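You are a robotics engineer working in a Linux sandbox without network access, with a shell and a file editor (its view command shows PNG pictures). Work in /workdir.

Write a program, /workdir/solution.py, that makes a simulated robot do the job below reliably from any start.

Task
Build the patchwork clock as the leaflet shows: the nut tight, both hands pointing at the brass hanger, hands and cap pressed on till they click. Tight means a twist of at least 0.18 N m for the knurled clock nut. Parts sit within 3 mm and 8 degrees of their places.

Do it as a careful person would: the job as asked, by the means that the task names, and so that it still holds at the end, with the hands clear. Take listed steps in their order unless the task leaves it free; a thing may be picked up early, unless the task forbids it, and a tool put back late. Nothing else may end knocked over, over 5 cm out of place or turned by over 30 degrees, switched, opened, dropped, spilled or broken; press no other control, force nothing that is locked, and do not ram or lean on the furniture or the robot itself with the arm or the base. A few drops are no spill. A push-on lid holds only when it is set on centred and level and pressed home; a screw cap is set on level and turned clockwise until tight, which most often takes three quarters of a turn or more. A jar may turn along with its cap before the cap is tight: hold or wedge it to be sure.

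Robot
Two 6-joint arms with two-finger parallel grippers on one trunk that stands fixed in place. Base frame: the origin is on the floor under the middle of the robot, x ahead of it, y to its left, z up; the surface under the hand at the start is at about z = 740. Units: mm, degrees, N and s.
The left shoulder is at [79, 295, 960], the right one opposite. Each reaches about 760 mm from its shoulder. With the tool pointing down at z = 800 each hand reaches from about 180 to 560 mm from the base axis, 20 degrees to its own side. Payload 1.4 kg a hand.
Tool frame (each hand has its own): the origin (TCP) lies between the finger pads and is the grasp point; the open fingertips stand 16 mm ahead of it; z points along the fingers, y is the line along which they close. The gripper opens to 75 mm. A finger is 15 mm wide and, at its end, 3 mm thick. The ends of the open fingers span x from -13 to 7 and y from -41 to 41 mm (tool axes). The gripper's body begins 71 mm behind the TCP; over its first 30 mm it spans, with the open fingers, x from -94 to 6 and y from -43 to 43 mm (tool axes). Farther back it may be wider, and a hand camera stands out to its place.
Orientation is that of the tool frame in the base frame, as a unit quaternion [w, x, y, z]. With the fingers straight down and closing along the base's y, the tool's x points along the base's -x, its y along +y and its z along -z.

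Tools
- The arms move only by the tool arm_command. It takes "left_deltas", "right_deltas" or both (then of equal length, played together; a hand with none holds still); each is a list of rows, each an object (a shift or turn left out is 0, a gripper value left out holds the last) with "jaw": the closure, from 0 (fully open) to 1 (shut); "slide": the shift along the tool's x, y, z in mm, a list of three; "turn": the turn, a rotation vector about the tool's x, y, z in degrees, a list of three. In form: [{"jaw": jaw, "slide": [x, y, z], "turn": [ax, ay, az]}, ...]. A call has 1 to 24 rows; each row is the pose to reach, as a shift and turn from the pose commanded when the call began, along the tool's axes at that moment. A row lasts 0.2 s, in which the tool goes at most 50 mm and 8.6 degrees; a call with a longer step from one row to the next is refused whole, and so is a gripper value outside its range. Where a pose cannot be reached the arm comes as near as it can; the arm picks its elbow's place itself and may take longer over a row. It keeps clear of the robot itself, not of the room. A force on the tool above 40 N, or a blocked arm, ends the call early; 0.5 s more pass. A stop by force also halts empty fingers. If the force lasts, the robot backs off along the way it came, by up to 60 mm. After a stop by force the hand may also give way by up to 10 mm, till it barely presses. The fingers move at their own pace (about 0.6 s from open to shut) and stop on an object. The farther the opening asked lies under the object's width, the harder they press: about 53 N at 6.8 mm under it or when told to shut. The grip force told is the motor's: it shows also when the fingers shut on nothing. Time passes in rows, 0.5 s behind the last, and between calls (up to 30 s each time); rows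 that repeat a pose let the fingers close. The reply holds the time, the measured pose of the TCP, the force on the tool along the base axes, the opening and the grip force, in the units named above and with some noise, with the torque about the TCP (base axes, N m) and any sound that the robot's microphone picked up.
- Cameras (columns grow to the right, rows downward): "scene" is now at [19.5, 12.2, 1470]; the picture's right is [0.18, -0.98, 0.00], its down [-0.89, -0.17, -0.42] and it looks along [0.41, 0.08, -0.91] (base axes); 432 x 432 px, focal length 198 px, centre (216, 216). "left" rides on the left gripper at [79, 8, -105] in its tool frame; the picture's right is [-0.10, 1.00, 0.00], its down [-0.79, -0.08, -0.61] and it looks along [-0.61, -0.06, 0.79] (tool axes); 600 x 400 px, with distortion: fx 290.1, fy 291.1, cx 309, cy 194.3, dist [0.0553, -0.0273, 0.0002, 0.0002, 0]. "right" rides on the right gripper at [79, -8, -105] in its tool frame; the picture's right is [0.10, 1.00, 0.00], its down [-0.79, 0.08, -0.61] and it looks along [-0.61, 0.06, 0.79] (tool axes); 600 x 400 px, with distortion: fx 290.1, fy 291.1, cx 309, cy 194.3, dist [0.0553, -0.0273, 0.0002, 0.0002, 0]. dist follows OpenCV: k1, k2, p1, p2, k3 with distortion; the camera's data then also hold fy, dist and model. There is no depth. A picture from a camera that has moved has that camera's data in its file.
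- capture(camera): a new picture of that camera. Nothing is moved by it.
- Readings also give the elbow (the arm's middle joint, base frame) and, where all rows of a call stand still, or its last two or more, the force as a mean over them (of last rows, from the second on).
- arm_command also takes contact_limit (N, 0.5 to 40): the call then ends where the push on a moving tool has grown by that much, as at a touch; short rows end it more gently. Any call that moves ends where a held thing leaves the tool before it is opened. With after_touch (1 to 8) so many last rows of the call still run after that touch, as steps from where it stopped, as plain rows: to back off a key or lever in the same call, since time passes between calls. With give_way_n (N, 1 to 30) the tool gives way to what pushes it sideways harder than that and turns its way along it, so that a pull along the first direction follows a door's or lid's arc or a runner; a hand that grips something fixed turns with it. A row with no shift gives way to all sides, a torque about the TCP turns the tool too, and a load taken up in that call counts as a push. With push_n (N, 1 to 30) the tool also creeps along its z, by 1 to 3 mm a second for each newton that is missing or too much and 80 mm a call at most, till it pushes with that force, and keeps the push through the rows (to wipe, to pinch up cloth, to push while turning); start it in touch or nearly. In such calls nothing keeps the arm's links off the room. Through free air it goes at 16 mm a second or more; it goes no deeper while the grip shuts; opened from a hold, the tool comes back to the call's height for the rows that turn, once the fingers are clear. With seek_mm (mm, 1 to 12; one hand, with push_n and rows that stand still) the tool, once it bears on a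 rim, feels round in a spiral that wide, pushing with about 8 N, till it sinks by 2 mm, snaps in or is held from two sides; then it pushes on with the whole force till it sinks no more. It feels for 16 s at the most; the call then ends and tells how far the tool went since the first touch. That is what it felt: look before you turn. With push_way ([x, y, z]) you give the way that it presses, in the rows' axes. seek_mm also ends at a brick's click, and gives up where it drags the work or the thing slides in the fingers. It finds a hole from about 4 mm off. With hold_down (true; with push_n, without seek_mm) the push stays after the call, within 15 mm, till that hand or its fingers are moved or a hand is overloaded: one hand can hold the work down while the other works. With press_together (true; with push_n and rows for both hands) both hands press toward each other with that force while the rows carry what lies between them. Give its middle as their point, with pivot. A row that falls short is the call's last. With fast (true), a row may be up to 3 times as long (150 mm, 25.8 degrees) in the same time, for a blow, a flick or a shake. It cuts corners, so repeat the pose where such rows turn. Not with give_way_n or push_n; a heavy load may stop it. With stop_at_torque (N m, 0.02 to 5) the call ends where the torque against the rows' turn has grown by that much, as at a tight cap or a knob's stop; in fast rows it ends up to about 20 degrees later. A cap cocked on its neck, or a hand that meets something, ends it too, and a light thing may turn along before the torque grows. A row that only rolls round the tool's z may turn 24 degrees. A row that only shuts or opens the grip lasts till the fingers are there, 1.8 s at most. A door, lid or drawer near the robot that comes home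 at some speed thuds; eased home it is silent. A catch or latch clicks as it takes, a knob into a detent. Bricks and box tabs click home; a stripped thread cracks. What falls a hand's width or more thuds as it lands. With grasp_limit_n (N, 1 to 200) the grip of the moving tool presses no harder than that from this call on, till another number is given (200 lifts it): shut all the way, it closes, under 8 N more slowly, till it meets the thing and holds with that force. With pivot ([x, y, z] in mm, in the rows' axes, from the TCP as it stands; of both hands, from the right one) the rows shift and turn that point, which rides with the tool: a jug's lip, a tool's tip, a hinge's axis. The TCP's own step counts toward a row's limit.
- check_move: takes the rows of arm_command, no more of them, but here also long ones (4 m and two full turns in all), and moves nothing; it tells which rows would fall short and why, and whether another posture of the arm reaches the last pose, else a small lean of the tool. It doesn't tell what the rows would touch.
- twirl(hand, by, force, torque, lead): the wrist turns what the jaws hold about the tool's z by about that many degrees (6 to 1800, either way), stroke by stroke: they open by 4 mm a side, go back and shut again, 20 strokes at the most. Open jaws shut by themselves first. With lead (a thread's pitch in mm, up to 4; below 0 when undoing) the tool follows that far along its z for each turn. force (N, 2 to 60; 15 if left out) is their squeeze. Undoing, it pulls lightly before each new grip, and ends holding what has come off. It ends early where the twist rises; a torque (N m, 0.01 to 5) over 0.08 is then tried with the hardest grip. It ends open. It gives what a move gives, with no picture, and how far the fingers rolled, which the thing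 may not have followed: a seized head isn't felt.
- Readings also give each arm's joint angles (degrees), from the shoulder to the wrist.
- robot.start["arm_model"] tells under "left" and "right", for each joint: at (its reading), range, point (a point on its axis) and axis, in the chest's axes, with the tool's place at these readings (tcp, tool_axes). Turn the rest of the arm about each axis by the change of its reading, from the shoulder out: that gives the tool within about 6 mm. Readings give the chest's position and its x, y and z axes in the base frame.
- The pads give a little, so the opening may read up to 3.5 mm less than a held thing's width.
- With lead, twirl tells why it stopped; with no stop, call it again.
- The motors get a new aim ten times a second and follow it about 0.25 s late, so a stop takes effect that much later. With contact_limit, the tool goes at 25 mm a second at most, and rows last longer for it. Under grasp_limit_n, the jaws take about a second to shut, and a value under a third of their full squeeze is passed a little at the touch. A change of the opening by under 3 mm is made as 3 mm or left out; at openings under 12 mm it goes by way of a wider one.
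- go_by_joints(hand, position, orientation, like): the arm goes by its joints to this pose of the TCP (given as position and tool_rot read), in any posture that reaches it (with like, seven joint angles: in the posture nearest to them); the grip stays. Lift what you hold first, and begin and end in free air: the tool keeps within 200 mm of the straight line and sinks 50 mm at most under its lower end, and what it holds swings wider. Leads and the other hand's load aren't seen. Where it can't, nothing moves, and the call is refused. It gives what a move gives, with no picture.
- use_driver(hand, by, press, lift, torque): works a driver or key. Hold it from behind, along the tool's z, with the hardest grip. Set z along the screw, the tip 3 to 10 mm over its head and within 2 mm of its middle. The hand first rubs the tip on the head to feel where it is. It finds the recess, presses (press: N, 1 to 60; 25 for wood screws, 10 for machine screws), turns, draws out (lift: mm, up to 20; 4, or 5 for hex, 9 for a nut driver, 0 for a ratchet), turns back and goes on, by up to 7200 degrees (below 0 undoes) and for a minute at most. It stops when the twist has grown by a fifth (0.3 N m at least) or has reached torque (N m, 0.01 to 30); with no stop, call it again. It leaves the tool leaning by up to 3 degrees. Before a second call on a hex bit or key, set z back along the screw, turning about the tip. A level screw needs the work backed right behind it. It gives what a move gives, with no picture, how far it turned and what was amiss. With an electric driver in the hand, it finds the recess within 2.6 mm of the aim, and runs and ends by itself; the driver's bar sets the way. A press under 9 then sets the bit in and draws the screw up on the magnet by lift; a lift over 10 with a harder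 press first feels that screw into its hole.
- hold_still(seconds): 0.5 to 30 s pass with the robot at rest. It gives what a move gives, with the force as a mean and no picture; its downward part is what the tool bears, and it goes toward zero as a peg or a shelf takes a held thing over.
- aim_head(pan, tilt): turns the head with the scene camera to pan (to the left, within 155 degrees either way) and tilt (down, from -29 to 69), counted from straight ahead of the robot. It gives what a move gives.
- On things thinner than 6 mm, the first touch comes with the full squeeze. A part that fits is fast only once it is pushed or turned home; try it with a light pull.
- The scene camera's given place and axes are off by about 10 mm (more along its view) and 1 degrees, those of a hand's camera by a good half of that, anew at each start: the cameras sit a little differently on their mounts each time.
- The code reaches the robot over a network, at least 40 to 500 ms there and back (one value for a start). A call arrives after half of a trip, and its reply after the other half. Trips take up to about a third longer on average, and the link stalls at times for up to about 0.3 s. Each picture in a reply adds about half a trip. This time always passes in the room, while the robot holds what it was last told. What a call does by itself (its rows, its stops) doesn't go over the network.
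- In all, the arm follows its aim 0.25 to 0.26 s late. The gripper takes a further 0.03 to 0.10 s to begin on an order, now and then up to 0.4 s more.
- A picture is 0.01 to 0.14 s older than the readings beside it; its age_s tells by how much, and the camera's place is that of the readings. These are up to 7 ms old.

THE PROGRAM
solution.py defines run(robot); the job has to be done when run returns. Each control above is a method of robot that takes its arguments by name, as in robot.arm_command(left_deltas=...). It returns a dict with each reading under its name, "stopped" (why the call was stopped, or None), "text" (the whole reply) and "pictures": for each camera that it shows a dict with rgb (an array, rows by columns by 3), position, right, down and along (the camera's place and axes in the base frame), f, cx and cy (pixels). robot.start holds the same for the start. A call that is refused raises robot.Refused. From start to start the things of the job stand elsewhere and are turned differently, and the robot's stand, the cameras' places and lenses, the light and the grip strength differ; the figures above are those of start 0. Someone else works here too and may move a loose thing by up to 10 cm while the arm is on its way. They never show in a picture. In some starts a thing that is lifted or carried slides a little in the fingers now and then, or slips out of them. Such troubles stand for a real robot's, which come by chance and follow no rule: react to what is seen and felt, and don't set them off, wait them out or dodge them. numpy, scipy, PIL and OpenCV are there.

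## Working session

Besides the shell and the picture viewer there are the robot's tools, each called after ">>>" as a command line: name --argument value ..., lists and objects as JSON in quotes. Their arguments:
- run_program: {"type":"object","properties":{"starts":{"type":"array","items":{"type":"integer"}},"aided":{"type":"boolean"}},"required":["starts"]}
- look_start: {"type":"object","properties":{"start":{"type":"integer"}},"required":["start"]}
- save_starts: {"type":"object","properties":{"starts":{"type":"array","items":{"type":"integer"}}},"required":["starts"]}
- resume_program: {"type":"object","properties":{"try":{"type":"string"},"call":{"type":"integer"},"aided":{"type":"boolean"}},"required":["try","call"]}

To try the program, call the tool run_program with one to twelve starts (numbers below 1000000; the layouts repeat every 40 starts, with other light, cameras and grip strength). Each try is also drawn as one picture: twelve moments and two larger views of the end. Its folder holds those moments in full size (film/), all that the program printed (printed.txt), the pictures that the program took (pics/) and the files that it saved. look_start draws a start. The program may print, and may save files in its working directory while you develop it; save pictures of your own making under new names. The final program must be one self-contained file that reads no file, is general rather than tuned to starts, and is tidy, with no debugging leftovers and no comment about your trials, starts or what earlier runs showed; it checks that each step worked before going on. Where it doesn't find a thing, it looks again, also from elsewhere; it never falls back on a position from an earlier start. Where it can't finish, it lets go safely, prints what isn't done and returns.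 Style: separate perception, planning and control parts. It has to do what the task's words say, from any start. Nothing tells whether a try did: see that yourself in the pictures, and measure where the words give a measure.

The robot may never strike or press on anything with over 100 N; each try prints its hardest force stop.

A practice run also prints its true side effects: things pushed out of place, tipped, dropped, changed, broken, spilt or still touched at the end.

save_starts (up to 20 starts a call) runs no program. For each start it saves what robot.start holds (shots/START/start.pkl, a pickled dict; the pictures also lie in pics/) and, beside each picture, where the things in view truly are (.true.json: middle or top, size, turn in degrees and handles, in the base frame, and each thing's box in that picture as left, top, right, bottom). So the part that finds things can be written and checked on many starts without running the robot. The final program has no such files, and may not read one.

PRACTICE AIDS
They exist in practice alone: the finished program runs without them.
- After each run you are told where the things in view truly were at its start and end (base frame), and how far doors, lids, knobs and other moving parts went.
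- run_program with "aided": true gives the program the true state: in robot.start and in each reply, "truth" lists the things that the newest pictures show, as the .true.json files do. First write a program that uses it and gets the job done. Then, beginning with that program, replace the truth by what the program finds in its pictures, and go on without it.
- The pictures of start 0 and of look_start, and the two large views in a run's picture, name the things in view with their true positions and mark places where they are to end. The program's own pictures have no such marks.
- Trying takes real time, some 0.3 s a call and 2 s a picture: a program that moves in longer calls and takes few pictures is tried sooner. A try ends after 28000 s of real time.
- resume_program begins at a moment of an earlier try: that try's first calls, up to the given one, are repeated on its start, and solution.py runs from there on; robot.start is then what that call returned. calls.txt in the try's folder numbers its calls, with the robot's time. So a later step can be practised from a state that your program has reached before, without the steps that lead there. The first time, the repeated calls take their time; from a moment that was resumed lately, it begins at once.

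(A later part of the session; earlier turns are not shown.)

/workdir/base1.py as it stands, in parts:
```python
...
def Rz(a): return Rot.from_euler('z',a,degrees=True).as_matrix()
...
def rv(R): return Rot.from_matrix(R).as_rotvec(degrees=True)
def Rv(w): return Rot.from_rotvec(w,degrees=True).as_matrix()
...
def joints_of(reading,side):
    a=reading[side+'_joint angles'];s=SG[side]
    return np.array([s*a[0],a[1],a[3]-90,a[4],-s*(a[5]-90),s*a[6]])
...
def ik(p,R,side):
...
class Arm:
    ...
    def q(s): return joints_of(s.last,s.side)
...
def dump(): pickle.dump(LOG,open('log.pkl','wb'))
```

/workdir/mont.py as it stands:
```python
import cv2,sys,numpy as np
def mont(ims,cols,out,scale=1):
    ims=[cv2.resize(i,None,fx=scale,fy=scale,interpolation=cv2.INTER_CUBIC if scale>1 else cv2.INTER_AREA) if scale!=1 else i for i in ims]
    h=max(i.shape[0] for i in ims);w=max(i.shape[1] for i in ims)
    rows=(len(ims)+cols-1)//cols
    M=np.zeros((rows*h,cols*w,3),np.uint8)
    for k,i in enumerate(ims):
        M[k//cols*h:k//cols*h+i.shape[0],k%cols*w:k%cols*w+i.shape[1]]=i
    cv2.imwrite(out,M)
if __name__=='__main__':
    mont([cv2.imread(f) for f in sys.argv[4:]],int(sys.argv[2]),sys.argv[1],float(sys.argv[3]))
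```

>>> run_program --starts '[1,7]' --aided true

```text
start 1: the program ran to its end; ended at 182 s after 100 calls; force stops 0; side effects: none; picture: runs/004_start1/film.png
truly, at the start (base frame, mm): clock back plate middle [395.0, -10.0, 777.0], turned -88.0 degrees; red fabric petal middle [419.0, -387.0, 746.0], turned -46.0 degrees; yellow fabric petal middle [472.0, 415.0, 746.0], turned 127.0 degrees; green fabric petal middle [359.0, -171.0, 746.0], turned 41.0 degrees; blue fabric petal middle [515.0, 256.0, 746.0], turned 93.0 degrees; purple fabric petal middle [271.0, 368.0, 746.0], turned 167.0 degrees; pink fabric petal middle [429.0, -507.0, 746.0], turned 28.0 degrees; red fabric petal middle [363.0, 263.0, 746.0], turned -18.0 degrees; yellow fabric petal middle [534.0, -374.0, 746.0], turned 90.0 degrees; green fabric petal middle [222.0, 59.0, 746.0], turned -166.0 degrees; blue fabric petal middle [563.0, -151.0, 746.0], turned -88.0 degrees; purple fabric petal middle [487.0, -197.0, 746.0], turned -180.0 degrees; pink fabric petal middle [375.0, 176.0, 746.0], turned -58.0 degrees; centre medallion middle [496.0, 145.0, 744.0], turned 25.0 degrees; knurled clock nut middle [335.0, 333.0, 744.0], turned -125.0 degrees; short hour hand middle [285.0, -357.0, 743.0], turned 128.0 degrees
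truly, at the end (base frame, mm): clock back plate middle [395.0, -10.0, 777.0], turned -88.0 degrees; red fabric petal middle [419.0, -387.0, 746.0], turned -46.0 degrees; yellow fabric petal middle [472.0, 415.0, 746.0], turned 127.0 degrees; green fabric petal middle [359.0, -171.0, 746.0], turned 41.0 degrees; blue fabric petal middle [515.0, 256.0, 746.0], turned 93.0 degrees; purple fabric petal middle [271.0, 368.0, 746.0], turned 167.0 degrees; pink fabric petal middle [429.0, -507.0, 746.0], turned 28.0 degrees; red fabric petal middle [363.0, 263.0, 746.0], turned -18.0 degrees; yellow fabric petal middle [534.0, -374.0, 746.0], turned 90.0 degrees; green fabric petal middle [222.0, 59.0, 746.0], turned -166.0 degrees; blue fabric petal middle [563.0, -151.0, 746.0], turned -88.0 degrees; purple fabric petal middle [487.0, -197.0, 746.0], turned -180.0 degrees; pink fabric petal middle [375.0, 176.0, 746.0], turned -58.0 degrees; centre medallion middle [496.0, 145.0, 744.0], turned 25.0 degrees; short hour hand middle [285.0, -357.0, 743.0], turned 128.0 degrees; long minute hand middle [285.0, -542.0, 743.0], turned 168.0 degrees

start 7: the program ran to its end; ended at 180 s after 100 calls; force stops 0; side effects: none; picture: runs/004_start7/film.png
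truly, at the start (base frame, mm): clock back plate middle [395.0, 75.0, 777.0], turned -90.0 degrees; red fabric petal middle [364.0, 242.0, 746.0], turned 121.0 degrees; yellow fabric petal middle [265.0, 241.0, 746.0], turned 11.0 degrees; green fabric petal middle [308.0, -185.0, 746.0], turned -2.0 degrees; blue fabric petal middle [214.0, 539.0, 746.0], turned -158.0 degrees; purple fabric petal middle [196.0, 109.0, 746.0], turned 51.0 degrees; pink fabric petal middle [557.0, -175.0, 746.0], turned 39.0 degrees; red fabric petal middle [211.0, 321.0, 746.0], turned -95.0 degrees; yellow fabric petal middle [456.0, -434.0, 746.0], turned -57.0 degrees; green fabric petal middle [435.0, 480.0, 746.0], turned 29.0 degrees; blue fabric petal middle [291.0, -73.0, 746.0], turned -45.0 degrees; purple fabric petal middle [575.0, -289.0, 746.0], turned 53.0 degrees; pink fabric petal middle [255.0, 430.0, 746.0], turned -141.0 degrees; centre medallion middle [413.0, 385.0, 744.0], turned -135.0 degrees; knurled clock nut middle [319.0, 345.0, 744.0], turned -4.0 degrees; short hour hand middle [230.0, -236.0, 743.0], turned -57.0 degrees
truly, at the end (base frame, mm): clock back plate middle [395.0, 75.0, 777.0], turned -90.0 degrees; red fabric petal middle [364.0, 242.0, 746.0], turned 121.0 degrees; yellow fabric petal middle [265.0, 241.0, 746.0], turned 11.0 degrees; green fabric petal middle [308.0, -185.0, 746.0], turned -2.0 degrees; blue fabric petal middle [214.0, 539.0, 746.0], turned -158.0 degrees; purple fabric petal middle [196.0, 109.0, 746.0], turned 51.0 degrees; pink fabric petal middle [557.0, -175.0, 746.0], turned 39.0 degrees; red fabric petal middle [211.0, 321.0, 746.0], turned -95.0 degrees; yellow fabric petal middle [456.0, -434.0, 746.0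], turned -57.0 degrees; green fabric petal middle [435.0, 480.0, 746.0], turned 29.0 degrees; blue fabric petal middle [291.0, -73.0, 746.0], turned -45.0 degrees; purple fabric petal middle [575.0, -289.0, 746.0], turned 53.0 degrees; pink fabric petal middle [255.0, 430.0, 746.0], turned -141.0 degrees; centre medallion middle [413.0, 385.0, 744.0], turned -135.0 degrees; knurled clock nut middle [319.0, 345.0, 744.0], turned -4.0 degrees; short hour hand middle [230.0, -236.0, 743.0], turned -57.0 degrees
```

```bash
cd /workdir; ls runs runs/004*
```

```text
runs:
002_start1
003_start0
004_start1
004_start7

runs/004_start1:
calls.txt
film
film.png
log.pkl
pics
printed.txt
solution.py

runs/004_start7:
calls.txt
film
film.png
log.pkl
pics
printed.txt
solution.py
```

```bash
cd /workdir; cat > util.py <<'E'
import pickle,numpy as np,cv2
from mont import mont
def load(run): return pickle.load(open(f'/workdir/runs/{run}/log.pkl','rb'))
def pics(run): return [e for e in load(run) if e['kind']=='pic']
def bgr(p): return np.ascontiguousarray(p['rgb'][...,::-1])
E
python3 -c "
from util import *
from base1 import *
P=pics('004_start7')
mont([bgr(e['pic'])[:300,100:500] for e in P[::4]],4,'tmp/m.png',1.2)
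for e in P[::3]:
    s=e['side'];q=joints_of(e['reply'],s);qc=ik(e['p'],e['R'],s)
    print(s,q,q-qc,np.array(e['reply'][s+'_position'])-e['p'],e['reply'][s+'_wrist_force'])
"
```

```text
left [-30.6  -4.9  42.7  26.6  -7.6 102.7] [ 0.49  0.98 -0.72  0.66  0.56 -0.81] [ 1.75  3.96 -2.92] [4.6, -2.7, 1.2]
left [-24.1  17.6  16.2  45.4  -1.6 -75. ] [-0.29 -0.99  1.43 -0.95  0.65  0.78] [-3.37  1.65 -0.68] [-6.6, 2.3, -1.8]
left [-21.1  12.7  21.2  38.4 -11.3 -53.1] [-0.23 -0.98 -0.52  0.6   0.75  0.74] [1.06 0.44 7.07] [-0.3, -1.1, 2.8]
left [-30.4  37.1 -13.7  65.1  -5.5 -16. ] [ 0.   -1.37  1.51 -0.8   0.91 -0.56] [-0.52  2.99  2.81] [-7.2, 4.2, -1.7]
left [-14.6  -5.9  49.9  16.6 -24.7  46.1] [-0.41  0.83  1.02 -0.86  0.94 -1.08] [-4.38  1.17 -8.83] [-0.3, -2.2, -3.9]
left [-52.7  -8.5  58.3   3.6  24.3 -69.5] [ 0.5   0.66 -0.84  1.36 -1.06  0.66] [-0.54  0.72 -2.09] [3.8, -3.1, -0.4]
left [-54.9  -1.5  37.3  35.4  21.   72.5] [ 0.49 -0.65  1.01 -0.58 -0.97 -0.63] [-2.07  2.9  -3.22] [-1.0, 6.5, -2.7]
left [-21.9   1.1  25.9  42.5 -13.3 -55.5] [-0.17  1.07 -0.77  0.85  0.51  0.86] [ 0.01  0.7  -3.62] [5.2, -2.8, 2.0]
right [-32.5   0.8  35.1  60.4  31.7  -6. ] [-67.55  -2.26   1.17  36.79  14.37 -73.79] [ -38.76 -310.56   -6.74] [2.0, -1.4, 1.2]
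right [-19.4 -20.1  59.1  32.2  22.7  17.4] [-63.43 -33.76  34.27   9.2   10.96 108.44] [-111.4  -282.83  -19.11] [1.4, -0.7, 0.1]
right [-32.2 -10.3  57.4  40.3  35.3 115.8] [-66.53 -34.39  54.14  -6.47  19.12  38.38] [ -54.01 -315.64  -30.56] [3.5, -3.2, 1.0]
right [-12.5 -14.6  61.2  25.4  18.2  26. ] [-54.38 -32.65  39.88   5.03  10.59  55.99] [-102.92 -253.32  -22.27] [-2.5, 2.2, 0.5]
right [ -9.3   2.1  30.9  53.8  11.3 116.4] [-54.01 -15.42  24.25   9.05  12.23  18.62] [  23.98 -316.43  -30.67] [5.0, 0.1, 0.5]
right [  0.5  15.7   8.5  69.1   8.8 -70.7] [-55.67 -13.34  24.18   5.95  19.68  17.82] [  -2.88 -347.83  -44.44] [-6.3, -0.4, -2.5]
right [  5.5   8.6  24.6  53.1   6.4 -30.1] [-51.27 -13.9   19.59  10.65  17.63  22.85] [ -12.11 -291.53  -25.04] [-5.2, -1.3, -1.5]
right [  0.6  35.2  -5.7  70.5   9.8 -22.8] [-55.79 -23.09  51.15 -11.7   21.13  15.51] [  16.4  -353.63  -41.43] [-8.4, 0.4, -1.2]
```

View /workdir/tmp/m.png

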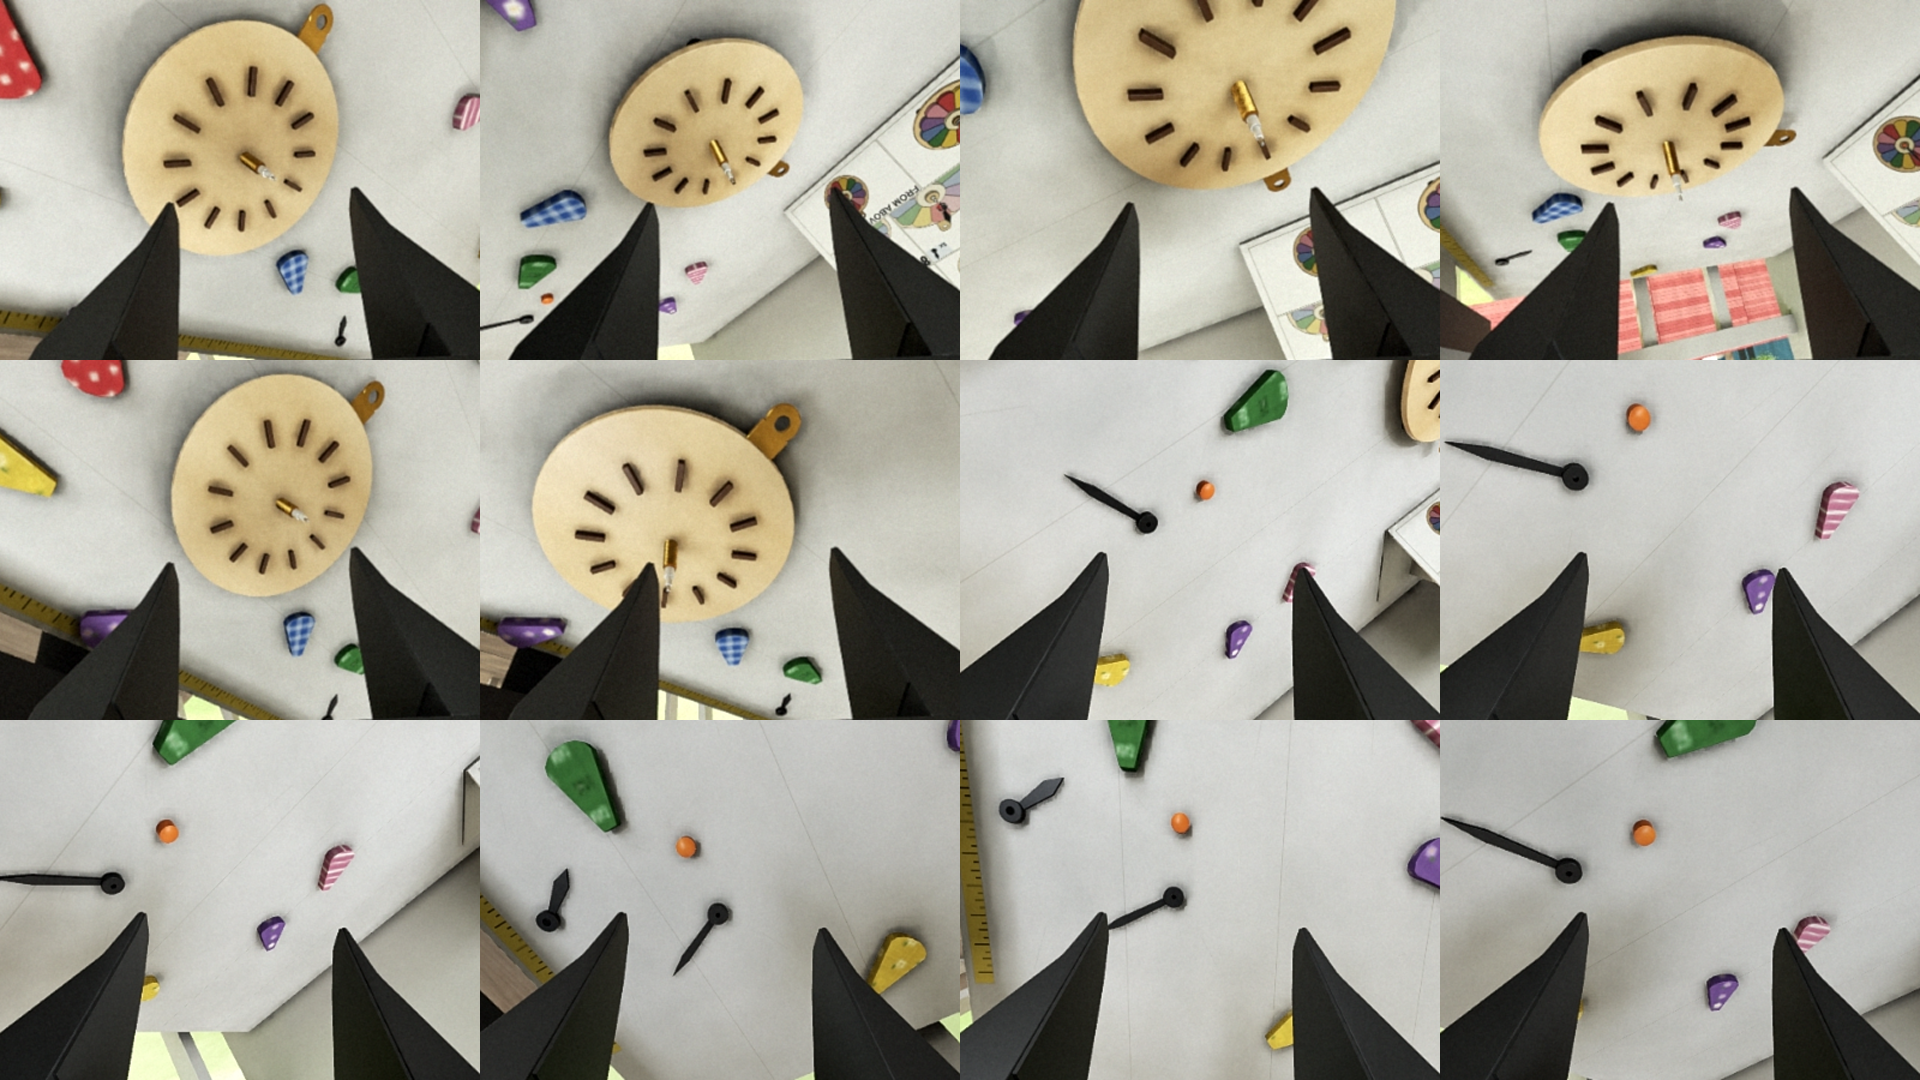

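```bash
cd /workdir; python3 -c "
from util import *
P=pics('004_start7')
mont([bgr(P[8]['pic'])[0:180,190:460],bgr(P[12]['pic'])[10:190,160:430],bgr(P[20]['pic'])[30:210,130:400],bgr(P[40]['pic'])[10:190,100:370]],2,'tmp/m.png',3.6)
"
```

```text
(no output)
```

View /workdir/tmp/m.png

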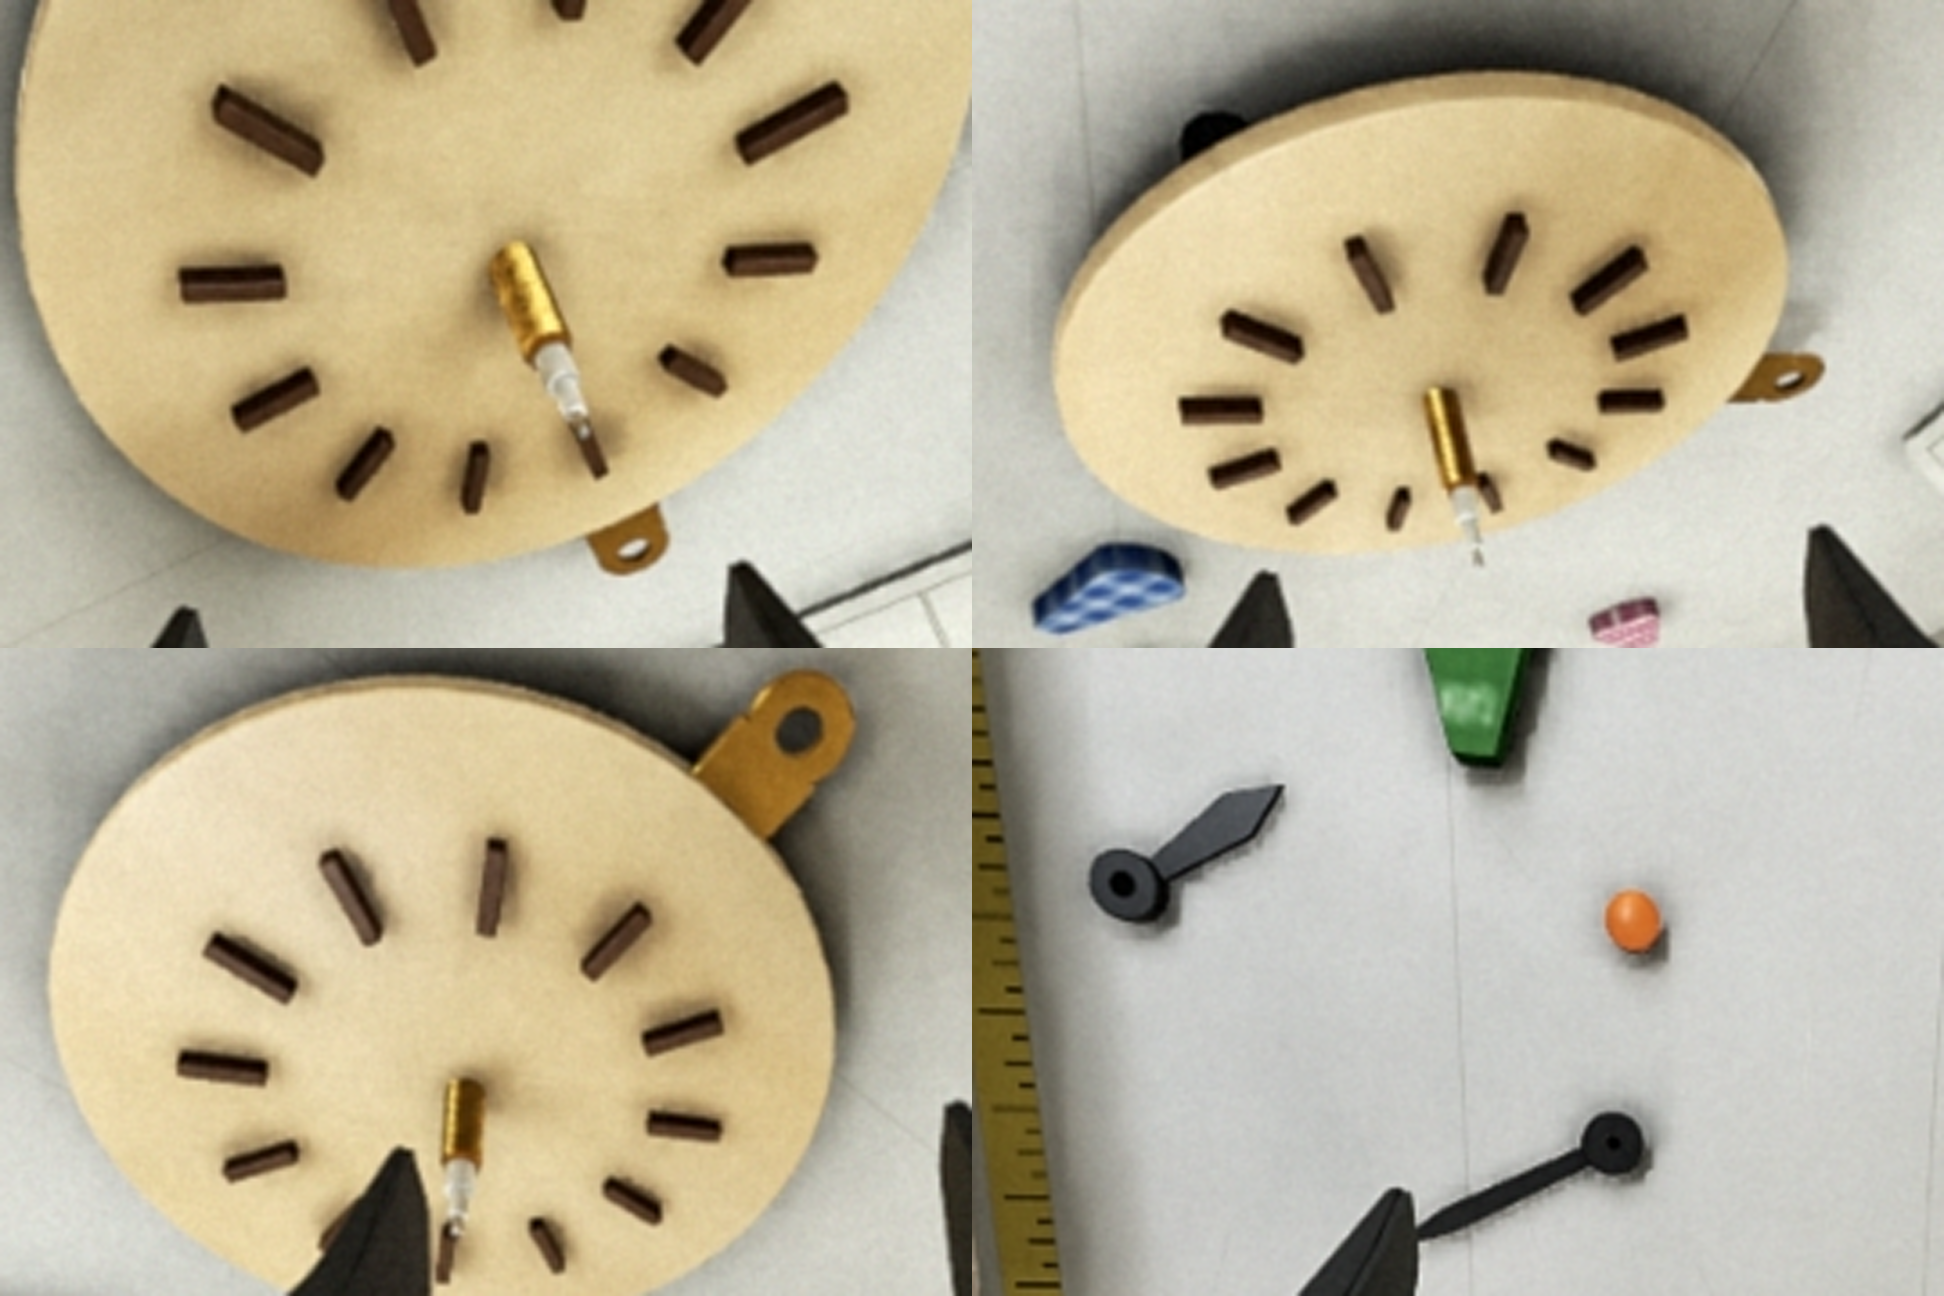

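```bash
cd /workdir; cat > vis0.py <<'E'
from base1 import *
from scipy.ndimage import map_coordinates
from scipy.optimize import least_squares
K=np.array([[290.1,0,309],[0,291.1,194.3],[0,0,1]]);DIST=np.array([0.0553,-0.0273,0.0002,0.0002,0])
def proj(X):
    x=X[...,0]/X[...,2];y=X[...,1]/X[...,2];r2=x*x+y*y;g=1+DIST[0]*r2+DIST[1]*r2*r2
    return np.stack([K[0,0]*(x*g+2*DIST[2]*x*y+DIST[3]*(r2+2*x*x))+K[0,2]-OFF,K[1,1]*(y*g+DIST[2]*(r2+2*y*y)+2*DIST[3]*x*y)+K[1,2]-OFF],-1)
OFF=0.0
def rays(uv):
    n=cv2.undistortPoints((np.array(uv,float)+OFF).reshape(-1,1,2),K,DIST).reshape(-1,2);return np.c_[n,np.ones(len(n))]
def campose(pic):
    R=np.c_[pic['right'],pic['down'],pic['along']];u,s,v=np.linalg.svd(R);return np.array(pic['position'],float),u@v
def box(x0,x1,y0,y1,z0,z1): return np.array([[x,y,z] for x in (x0,x1) for y in (y0,y1) for z in (z0,z1)],float)
def cyl(r,z0,z1,n=32):
    a=np.arange(n)*2*np.pi/n;c=np.c_[r*np.cos(a),r*np.sin(a)];return np.r_[np.c_[c,np.full(n,z0)],np.c_[c,np.full(n,z1)]]
def silhouette(V,R,t,spacing=3):
    """index pairs, weights and normals of samples on the hull"""
    X=V@R.T+t;uv=proj(X);n=(X[:,:2]/X[:,2:]).astype(np.float32)*300
    h=cv2.convexHull(n,returnPoints=False,clockwise=False).ravel()
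    I=[];J=[];T=[]
    for a,b in zip(h,np.roll(h,-1)):
        L=np.linalg.norm(uv[a]-uv[b])
        if L<1: continue
        k=max(1,int(L/spacing));tt=(np.arange(k)+.5)/k
        I+=[a]*k;J+=[b]*k;T+=list(tt)
    I=np.array(I,int);J=np.array(J,int);T=np.array(T)[:,None]
    P=V[I]*(1-T)+V[J]*T;p=proj(P@R.T+t);d=proj((P+0.01*(V[J]-V[I]))@R.T+t)-p;d/=np.linalg.norm(d,axis=1)[:,None]
    return I,J,T,p,np.c_[d[:,1],-d[:,0]]
def search(ch,p,n,rng,sign=1):
    s=np.arange(-rng-1,rng+1.01,.25);q=p[:,None]+n[:,None]*s[None,:,None]
    v=map_coordinates(ch,[q[...,1],q[...,0]],order=1,mode='nearest')
    g=sign*(v[:,8:]-v[:,:-8])/2;ss=s[4:-4]
    k=g.argmax(1);i=np.arange(len(k));gm=g[i,k]
    w=np.clip(g-0.6*gm[:,None],0,None)*(abs(ss[None]-ss[k][:,None])<2)
    d=(w*ss).sum(1)/(w.sum(1)+1e-9)
    ok=(k>0)&(k<len(ss)-1)&(p[:,0]>4)&(p[:,0]<595)&(p[:,1]>4)&(p[:,1]<395)
    return d,gm*ok
def fingermask(rgb):
    g=cv2.GaussianBlur(rgb.max(2),(0,0),1);m=(g<75).astype(np.uint8);m=cv2.morphologyEx(m,cv2.MORPH_OPEN,np.ones((5,5),np.uint8))
    n,l=cv2.connectedComponents(m);return l==l[390,300]
E
cat > fitplate.py <<'E'
from vis0 import *
from util import *
import sys
def model(g):
    r0,r1,w,h,Rr,th=g[:6]
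    return [box(r0,r1,-w/2,w/2,0,h)@Rz(30*k).T for k in range(12)]+[cyl(Rr,-th,0,96)]
G=np.array([42,62,4,4,94,6.])
def initial(e,c,yaw):
    pic=e['pic'];pc,Rc=campose(pic);rgb=pic['rgb'].astype(float)
    R=Rc.T@Rz(yaw);t=Rc.T@(c-pc)
    tan=((rgb[...,0]-rgb[...,2]>25)&(rgb[...,0]>110)&(rgb[...,1]>.7*rgb[...,0])).astype(np.uint8)
    n,l,st,_=cv2.connectedComponentsWithStats(tan);k=1+st[1:,4].argmax()
    if st[k,4]<5000: return None
    cs,_=cv2.findContours((l==k).astype(np.uint8),cv2.RETR_EXTERNAL,cv2.CHAIN_APPROX_NONE);F=np.zeros_like(tan);cv2.drawContours(F,cs,-1,1,-1)
    n,l,st,ce=cv2.connectedComponentsWithStats(((rgb[...,0]<110)&(F>0)).astype(np.uint8));B=ce[1:][st[1:,4]>20]
    M=np.array([[52*np.cos(a),52*np.sin(a),2] for a in np.radians(np.arange(12)*30)]);uv=proj(M@R.T+t)
    best=None
    for b in B:
        for u in uv:
            if np.linalg.norm(b-u)>60: continue
            D=np.linalg.norm(uv[:,None]+(b-u)-B[None],axis=2);sc=np.minimum(D.min(1),8).sum()
            if best is None or sc<best[0]: best=(sc,D)
    if best is None: return None
    D=best[1];ok=D.min(1)<9
    if ok.sum()<7: return None
    f=lambda x:np.r_[(proj(M[ok]@(Rv(x[:3])@R).T+t+x[3:])-B[D.argmin(1)[ok]]).ravel(),x[:3]/20]
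    x=least_squares(f,np.zeros(6),loss='soft_l1').x
    return Rv(x[:3])@R,t+x[3:]
def measure(e,R,t,g,rng):
    rgb=e['pic']['rgb'].astype(np.float32);fm=cv2.dilate(fingermask(e['pic']['rgb']).astype(np.uint8),np.ones((9,9),np.uint8))
    lum=rgb[...,0];chroma=(rgb[...,0]-rgb[...,2])
    out=[]
    for k,V in enumerate(model(g)):
        I,J,T,p,n=silhouette(V,R,t,2.5 if k<12 else 5)
        d,gm=search(lum,p,n,rng,1) if k<12 else search(chroma,p,n,rng,-1)
        pi=np.clip(p.round().astype(int),0,[599,399])
        ok=(gm>(15 if k<12 else 6))&(fm[pi[:,1],pi[:,0]]==0)
        out.append((I[ok],J[ok],T[ok],(p+n*d[:,None])[ok],n[ok]))
    return out
def resid(M,R,t,Vs,bias=0):
    P=np.concatenate([V[m[0]]*(1-m[2])+V[m[1]]*m[2] for V,m in zip(Vs,M)])
    return ((proj(P@R.T+t)-np.concatenate([m[3] for m in M]))*np.concatenate([m[4] for m in M])).sum(1)+bias
def fit(e,R,t,g):
    for rng in (4,2,2):
        M=measure(e,R,t,g,rng);Vs=model(g)
        s=least_squares(lambda x:resid(M,Rv(x[:3])@R,t+x[3:],Vs),np.zeros(6),loss='cauchy',f_scale=.5);x=s.x
        R=Rv(x[:3])@R;t=t+x[3:]
    return R,t,M,np.median(abs(s.fun))
def plate_truth(e):
    pl=[t for t in e['truth'] if 'plate' in t['name']][0];yaw=pl['yaw']+90
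    return np.array(pl['centre'])*[1,1,0]-Rz(yaw)@[15,0,0]+[0,0,762],yaw
if __name__=='__main__':
    V=[]
    for run in ['004_start1','004_start7']:
        for e in pics(run)[:24]:
            c,yaw=plate_truth(e);r=initial(e,c,yaw)
            if r is None: continue
            V.append([e,*fit(e,*r,G)])
    print(len(V))
    from scipy.sparse import lil_matrix
    for it in range(4):
        def f(x):
            g=G.copy();g[[0,1,2,3,5]]=x[:5];Vs=model(g)
            return np.concatenate([resid(v[3],Rv(x[6+6*i:9+6*i])@v[1],v[2]+x[9+6*i:12+6*i],Vs,x[5]) for i,v in enumerate(V)])
        ns=[sum(len(m[0]) for m in v[3]) for v in V];S=lil_matrix((sum(ns),6+6*len(V)),dtype=int);S[:,:6]=1;o=0
        for i,n in enumerate(ns): S[o:o+n,6+6*i:12+6*i]=1;o+=n
        s=least_squares(f,np.r_[G[[0,1,2,3,5]],np.zeros(1+6*len(V))],jac_sparsity=S,loss='soft_l1',f_scale=.3,x_scale='jac',max_nfev=15)
        G[[0,1,2,3,5]]=s.x[:5];print(G,s.x[5],np.median(abs(s.fun)))
        V=[[v[0],*fit(v[0],v[1],v[2],G)] for v in V]
    pickle.dump((G,V),open('tmp/plate.pkl','wb'))
E
time python3 fitplate.py
```

```text
39
[43.09 60.99  3.75  4.62 94.    6.  ] -0.013845017789284996 0.0988236485309091
[42.82 60.42  3.67  4.6  94.    6.  ] 0.03120076883042129 0.09015083283842826
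[42.62 60.14  3.66  4.59 94.    6.  ] 0.02632849005076035 0.09050173889806302
[42.6  60.11  3.65  4.59 94.    6.  ] 0.026825950950797827 0.09042355813804043
real	0m29.086s
user	0m28.125s
sys	0m0.744s
```

```bash
cd /workdir; cat > an1.py <<'E'
from fitplate import *
G,V=pickle.load(open('tmp/plate.pkl','rb'))
ims=[]
for i,(e,R,t,M,err) in enumerate(V):
    c,yaw=plate_truth(e);pc,Rc=campose(e['pic'])
    Rt=Rz(yaw)@R.T;pt=c-Rt@t
    q=joints_of(e['reply'],'left')
    print(i,'%.2f'%err,q.round(0),'dp',(pt-pc).round(1),'dr',rv(Rt@Rc.T).round(2))
    if i in (1,5,22,28):
        im=cv2.resize(bgr(e['pic']),None,fx=3,fy=3,interpolation=cv2.INTER_CUBIC)
        for m in M:
            for p in m[3]: cv2.circle(im,tuple(((p+.5)*3).astype(int)),1,(0,0,255),-1)
        u=(proj(t)*3).astype(int);y0=max(0,u[1]-330);ims.append(im[y0:y0+600,u[0]-450:u[0]+450])
mont(ims,2,'tmp/m.png')
E
python3 an1.py
```

```text
0 0.09 [-40.   6.  31.  26.  -7. 102.] dp [ -5.3 -18.6 -20. ] dr [ 0.11 -1.47 -2.34]
1 0.10 [-45.   6.  32.  23.   5. -43.] dp [ 17.3  -2.8 -20.3] dr [ 0.74 -2.24 -2.01]
2 0.06 [-56.  -0.  30.  39.  18.  -1.] dp [ 19.6 -15.5 -22.7] dr [ 0.24 -1.62 -2.31]
3 0.08 [-51.  18.   6.  48.  11.  -6.] dp [ 14.1  -9.4 -24.3] dr [ 0.07 -1.87 -2.71]
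4 0.09 [-34.   3.  47.   8.  -5. -86.] dp [ 10.4   0.5 -21.9] dr [ 1.25 -2.13 -1.88]
5 0.09 [-45.  23.   3.  50.   9. -30.] dp [ 14.   -4.2 -23.6] dr [ 0.34 -1.67 -2.4 ]
6 0.10 [-33.   7.  41.   8. -16.  28.] dp [ 10.  -19.9 -11.6] dr [ 0.19 -2.55 -2.13]
7 0.09 [-26.   5.  39.  15. -23.  44.] dp [  7.7 -24.1 -12.3] dr [ 0.01 -2.58 -2.15]
8 0.09 [-24.   5.  51.  -4. -23. -64.] dp [ 11.6  -5.2 -21.7] dr [ 1.09 -2.83 -1.67]
9 0.12 [-54.  31. -11.  60.  16.  28.] dp [  7.  -11.2 -27.4] dr [-0.45 -1.15 -2.43]
10 0.11 [-57.   4.  48.   0.  22. -66.] dp [ 19.9   3.5 -16.4] dr [ 1.39 -2.03 -1.71]
11 0.10 [-47.   4.  27.  39.   3.  86.] dp [ -1.6 -21.7 -23.9] dr [-0.06 -1.23 -2.77]
12 0.13 [-61.   9.  26.  35.  20.  76.] dp [  2.8 -14.3 -26.5] dr [ 0.06 -0.71 -2.44]
13 0.09 [-32.  13.  13.  43. -13. -56.] dp [  9.4  -2.9 -29.9] dr [ 0.87 -2.47 -2.28]
14 0.09 [-21.  -1.  45.  13. -24. -26.] dp [ 15.8 -12.9 -20.5] dr [ 0.78 -3.03 -1.81]
15 0.08 [-63.  -2.  39.  25.  20.  60.] dp [  8.4 -18.2 -23.5] dr [ 0.22 -1.12 -2.45]
16 0.09 [ -51.   18.   13.   43.   17. -112.] dp [  4.4   9.6 -23.4] dr [ 1.12 -1.31 -2.46]
17 0.09 [-31.  -5.  43.  27.  -8. 103.] dp [ -2.3 -15.1 -13.3] dr [ 2.43 -2.87 -1.78]
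18 0.09 [-37.  31. -23.  81.   4. -35.] dp [  4.7  -3.  -30.4] dr [ 1.73 -1.99 -3.18]
19 0.10 [-36.  -4.  43.  23.   5. -43.] dp [ 12.5  -5.2 -18.9] dr [ 2.53 -2.26 -2.02]
20 0.08 [-24.  18.  16.  45.  -2. -75.] dp [  0.4  -4.8 -23. ] dr [ 2.31 -1.89 -3.18]
21 0.12 [-50. -12.  40.  41.  19.  -3.] dp [ 15.1 -13.5 -19.6] dr [ 2.33 -2.35 -2.  ]
22 0.08 [-43.   7.  20.  46.  11.  -8.] dp [ 10.  -9. -21.] dr [ 2.29 -2.31 -2.74]
23 0.09 [-21.  13.  21.  38. -11. -53.] dp [  3.2  -6.9 -24. ] dr [ 2.56 -2.27 -2.8 ]
24 0.08 [-22.  -8.  58.  10.  -6. -84.] dp [  9.3  -5.9 -20.3] dr [ 2.66 -2.17 -1.84]
25 0.08 [-45.  23.  11.  41.  16. -26.] dp [  7.9  -2.4 -17.1] dr [ 2.2  -1.94 -2.44]
26 0.08 [-37.  13.  16.  47.   9. -30.] dp [  8.7  -6.  -21.1] dr [ 2.33 -1.76 -2.65]
27 0.12 [-15.  -6.  50.  17. -25.  46.] dp [  6.1 -18.9 -10.4] dr [ 2.9  -2.81 -1.64]
28 0.08 [-11.  -6.  61.  -1. -25. -60.] dp [  9.8 -10.3 -19.9] dr [ 2.98 -2.63 -1.58]
29 0.09 [-47.  20.   6.  55.  16.  26.] dp [  3.9  -9.5 -20. ] dr [ 1.92 -2.13 -2.65]
30 0.10 [-53.  -8.  58.   4.  24. -70.] dp [ 16.1  -0.9 -15.8] dr [ 2.65 -2.39 -1.36]
31 0.08 [-38.  -8.  38.  39.   2.  86.] dp [  0.9 -18.4 -16. ] dr [ 2.22 -2.75 -2.52]
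32 0.12 [-42. -21.  69.  -0.   8.  34.] dp [ 10.9 -15.7  -9.6] dr [ 2.57 -2.73 -1.02]
33 0.09 [-55.  -2.  37.  35.  21.  72.] dp [  2.  -12.6 -17.4] dr [ 2.01 -2.67 -2.13]
34 0.10 [-30.  27. -15.  79.  -2. -77.] dp [ -1.9  -1.3 -32.4] dr [ 1.7  -2.37 -3.67]
35 0.11 [-28.  38. -15.  66. -12. 100.] dp [-11.1 -14.4 -11.6] dr [ 1.66 -2.65 -3.43]
36 0.09 [-22.   1.  26.  42. -13. -56.] dp [  6.7  -6.5 -28.5] dr [ 2.52 -2.43 -2.65]
37 0.09 [-30.   1.  47.   7.  -7.  41.] dp [  3.  -14.3 -10. ] dr [ 2.69 -2.65 -1.32]
38 0.08 [ -7. -11.  53.  17. -27. -21.] dp [ 12.  -14.3 -18.9] dr [ 3.11 -2.47 -1.78]
```

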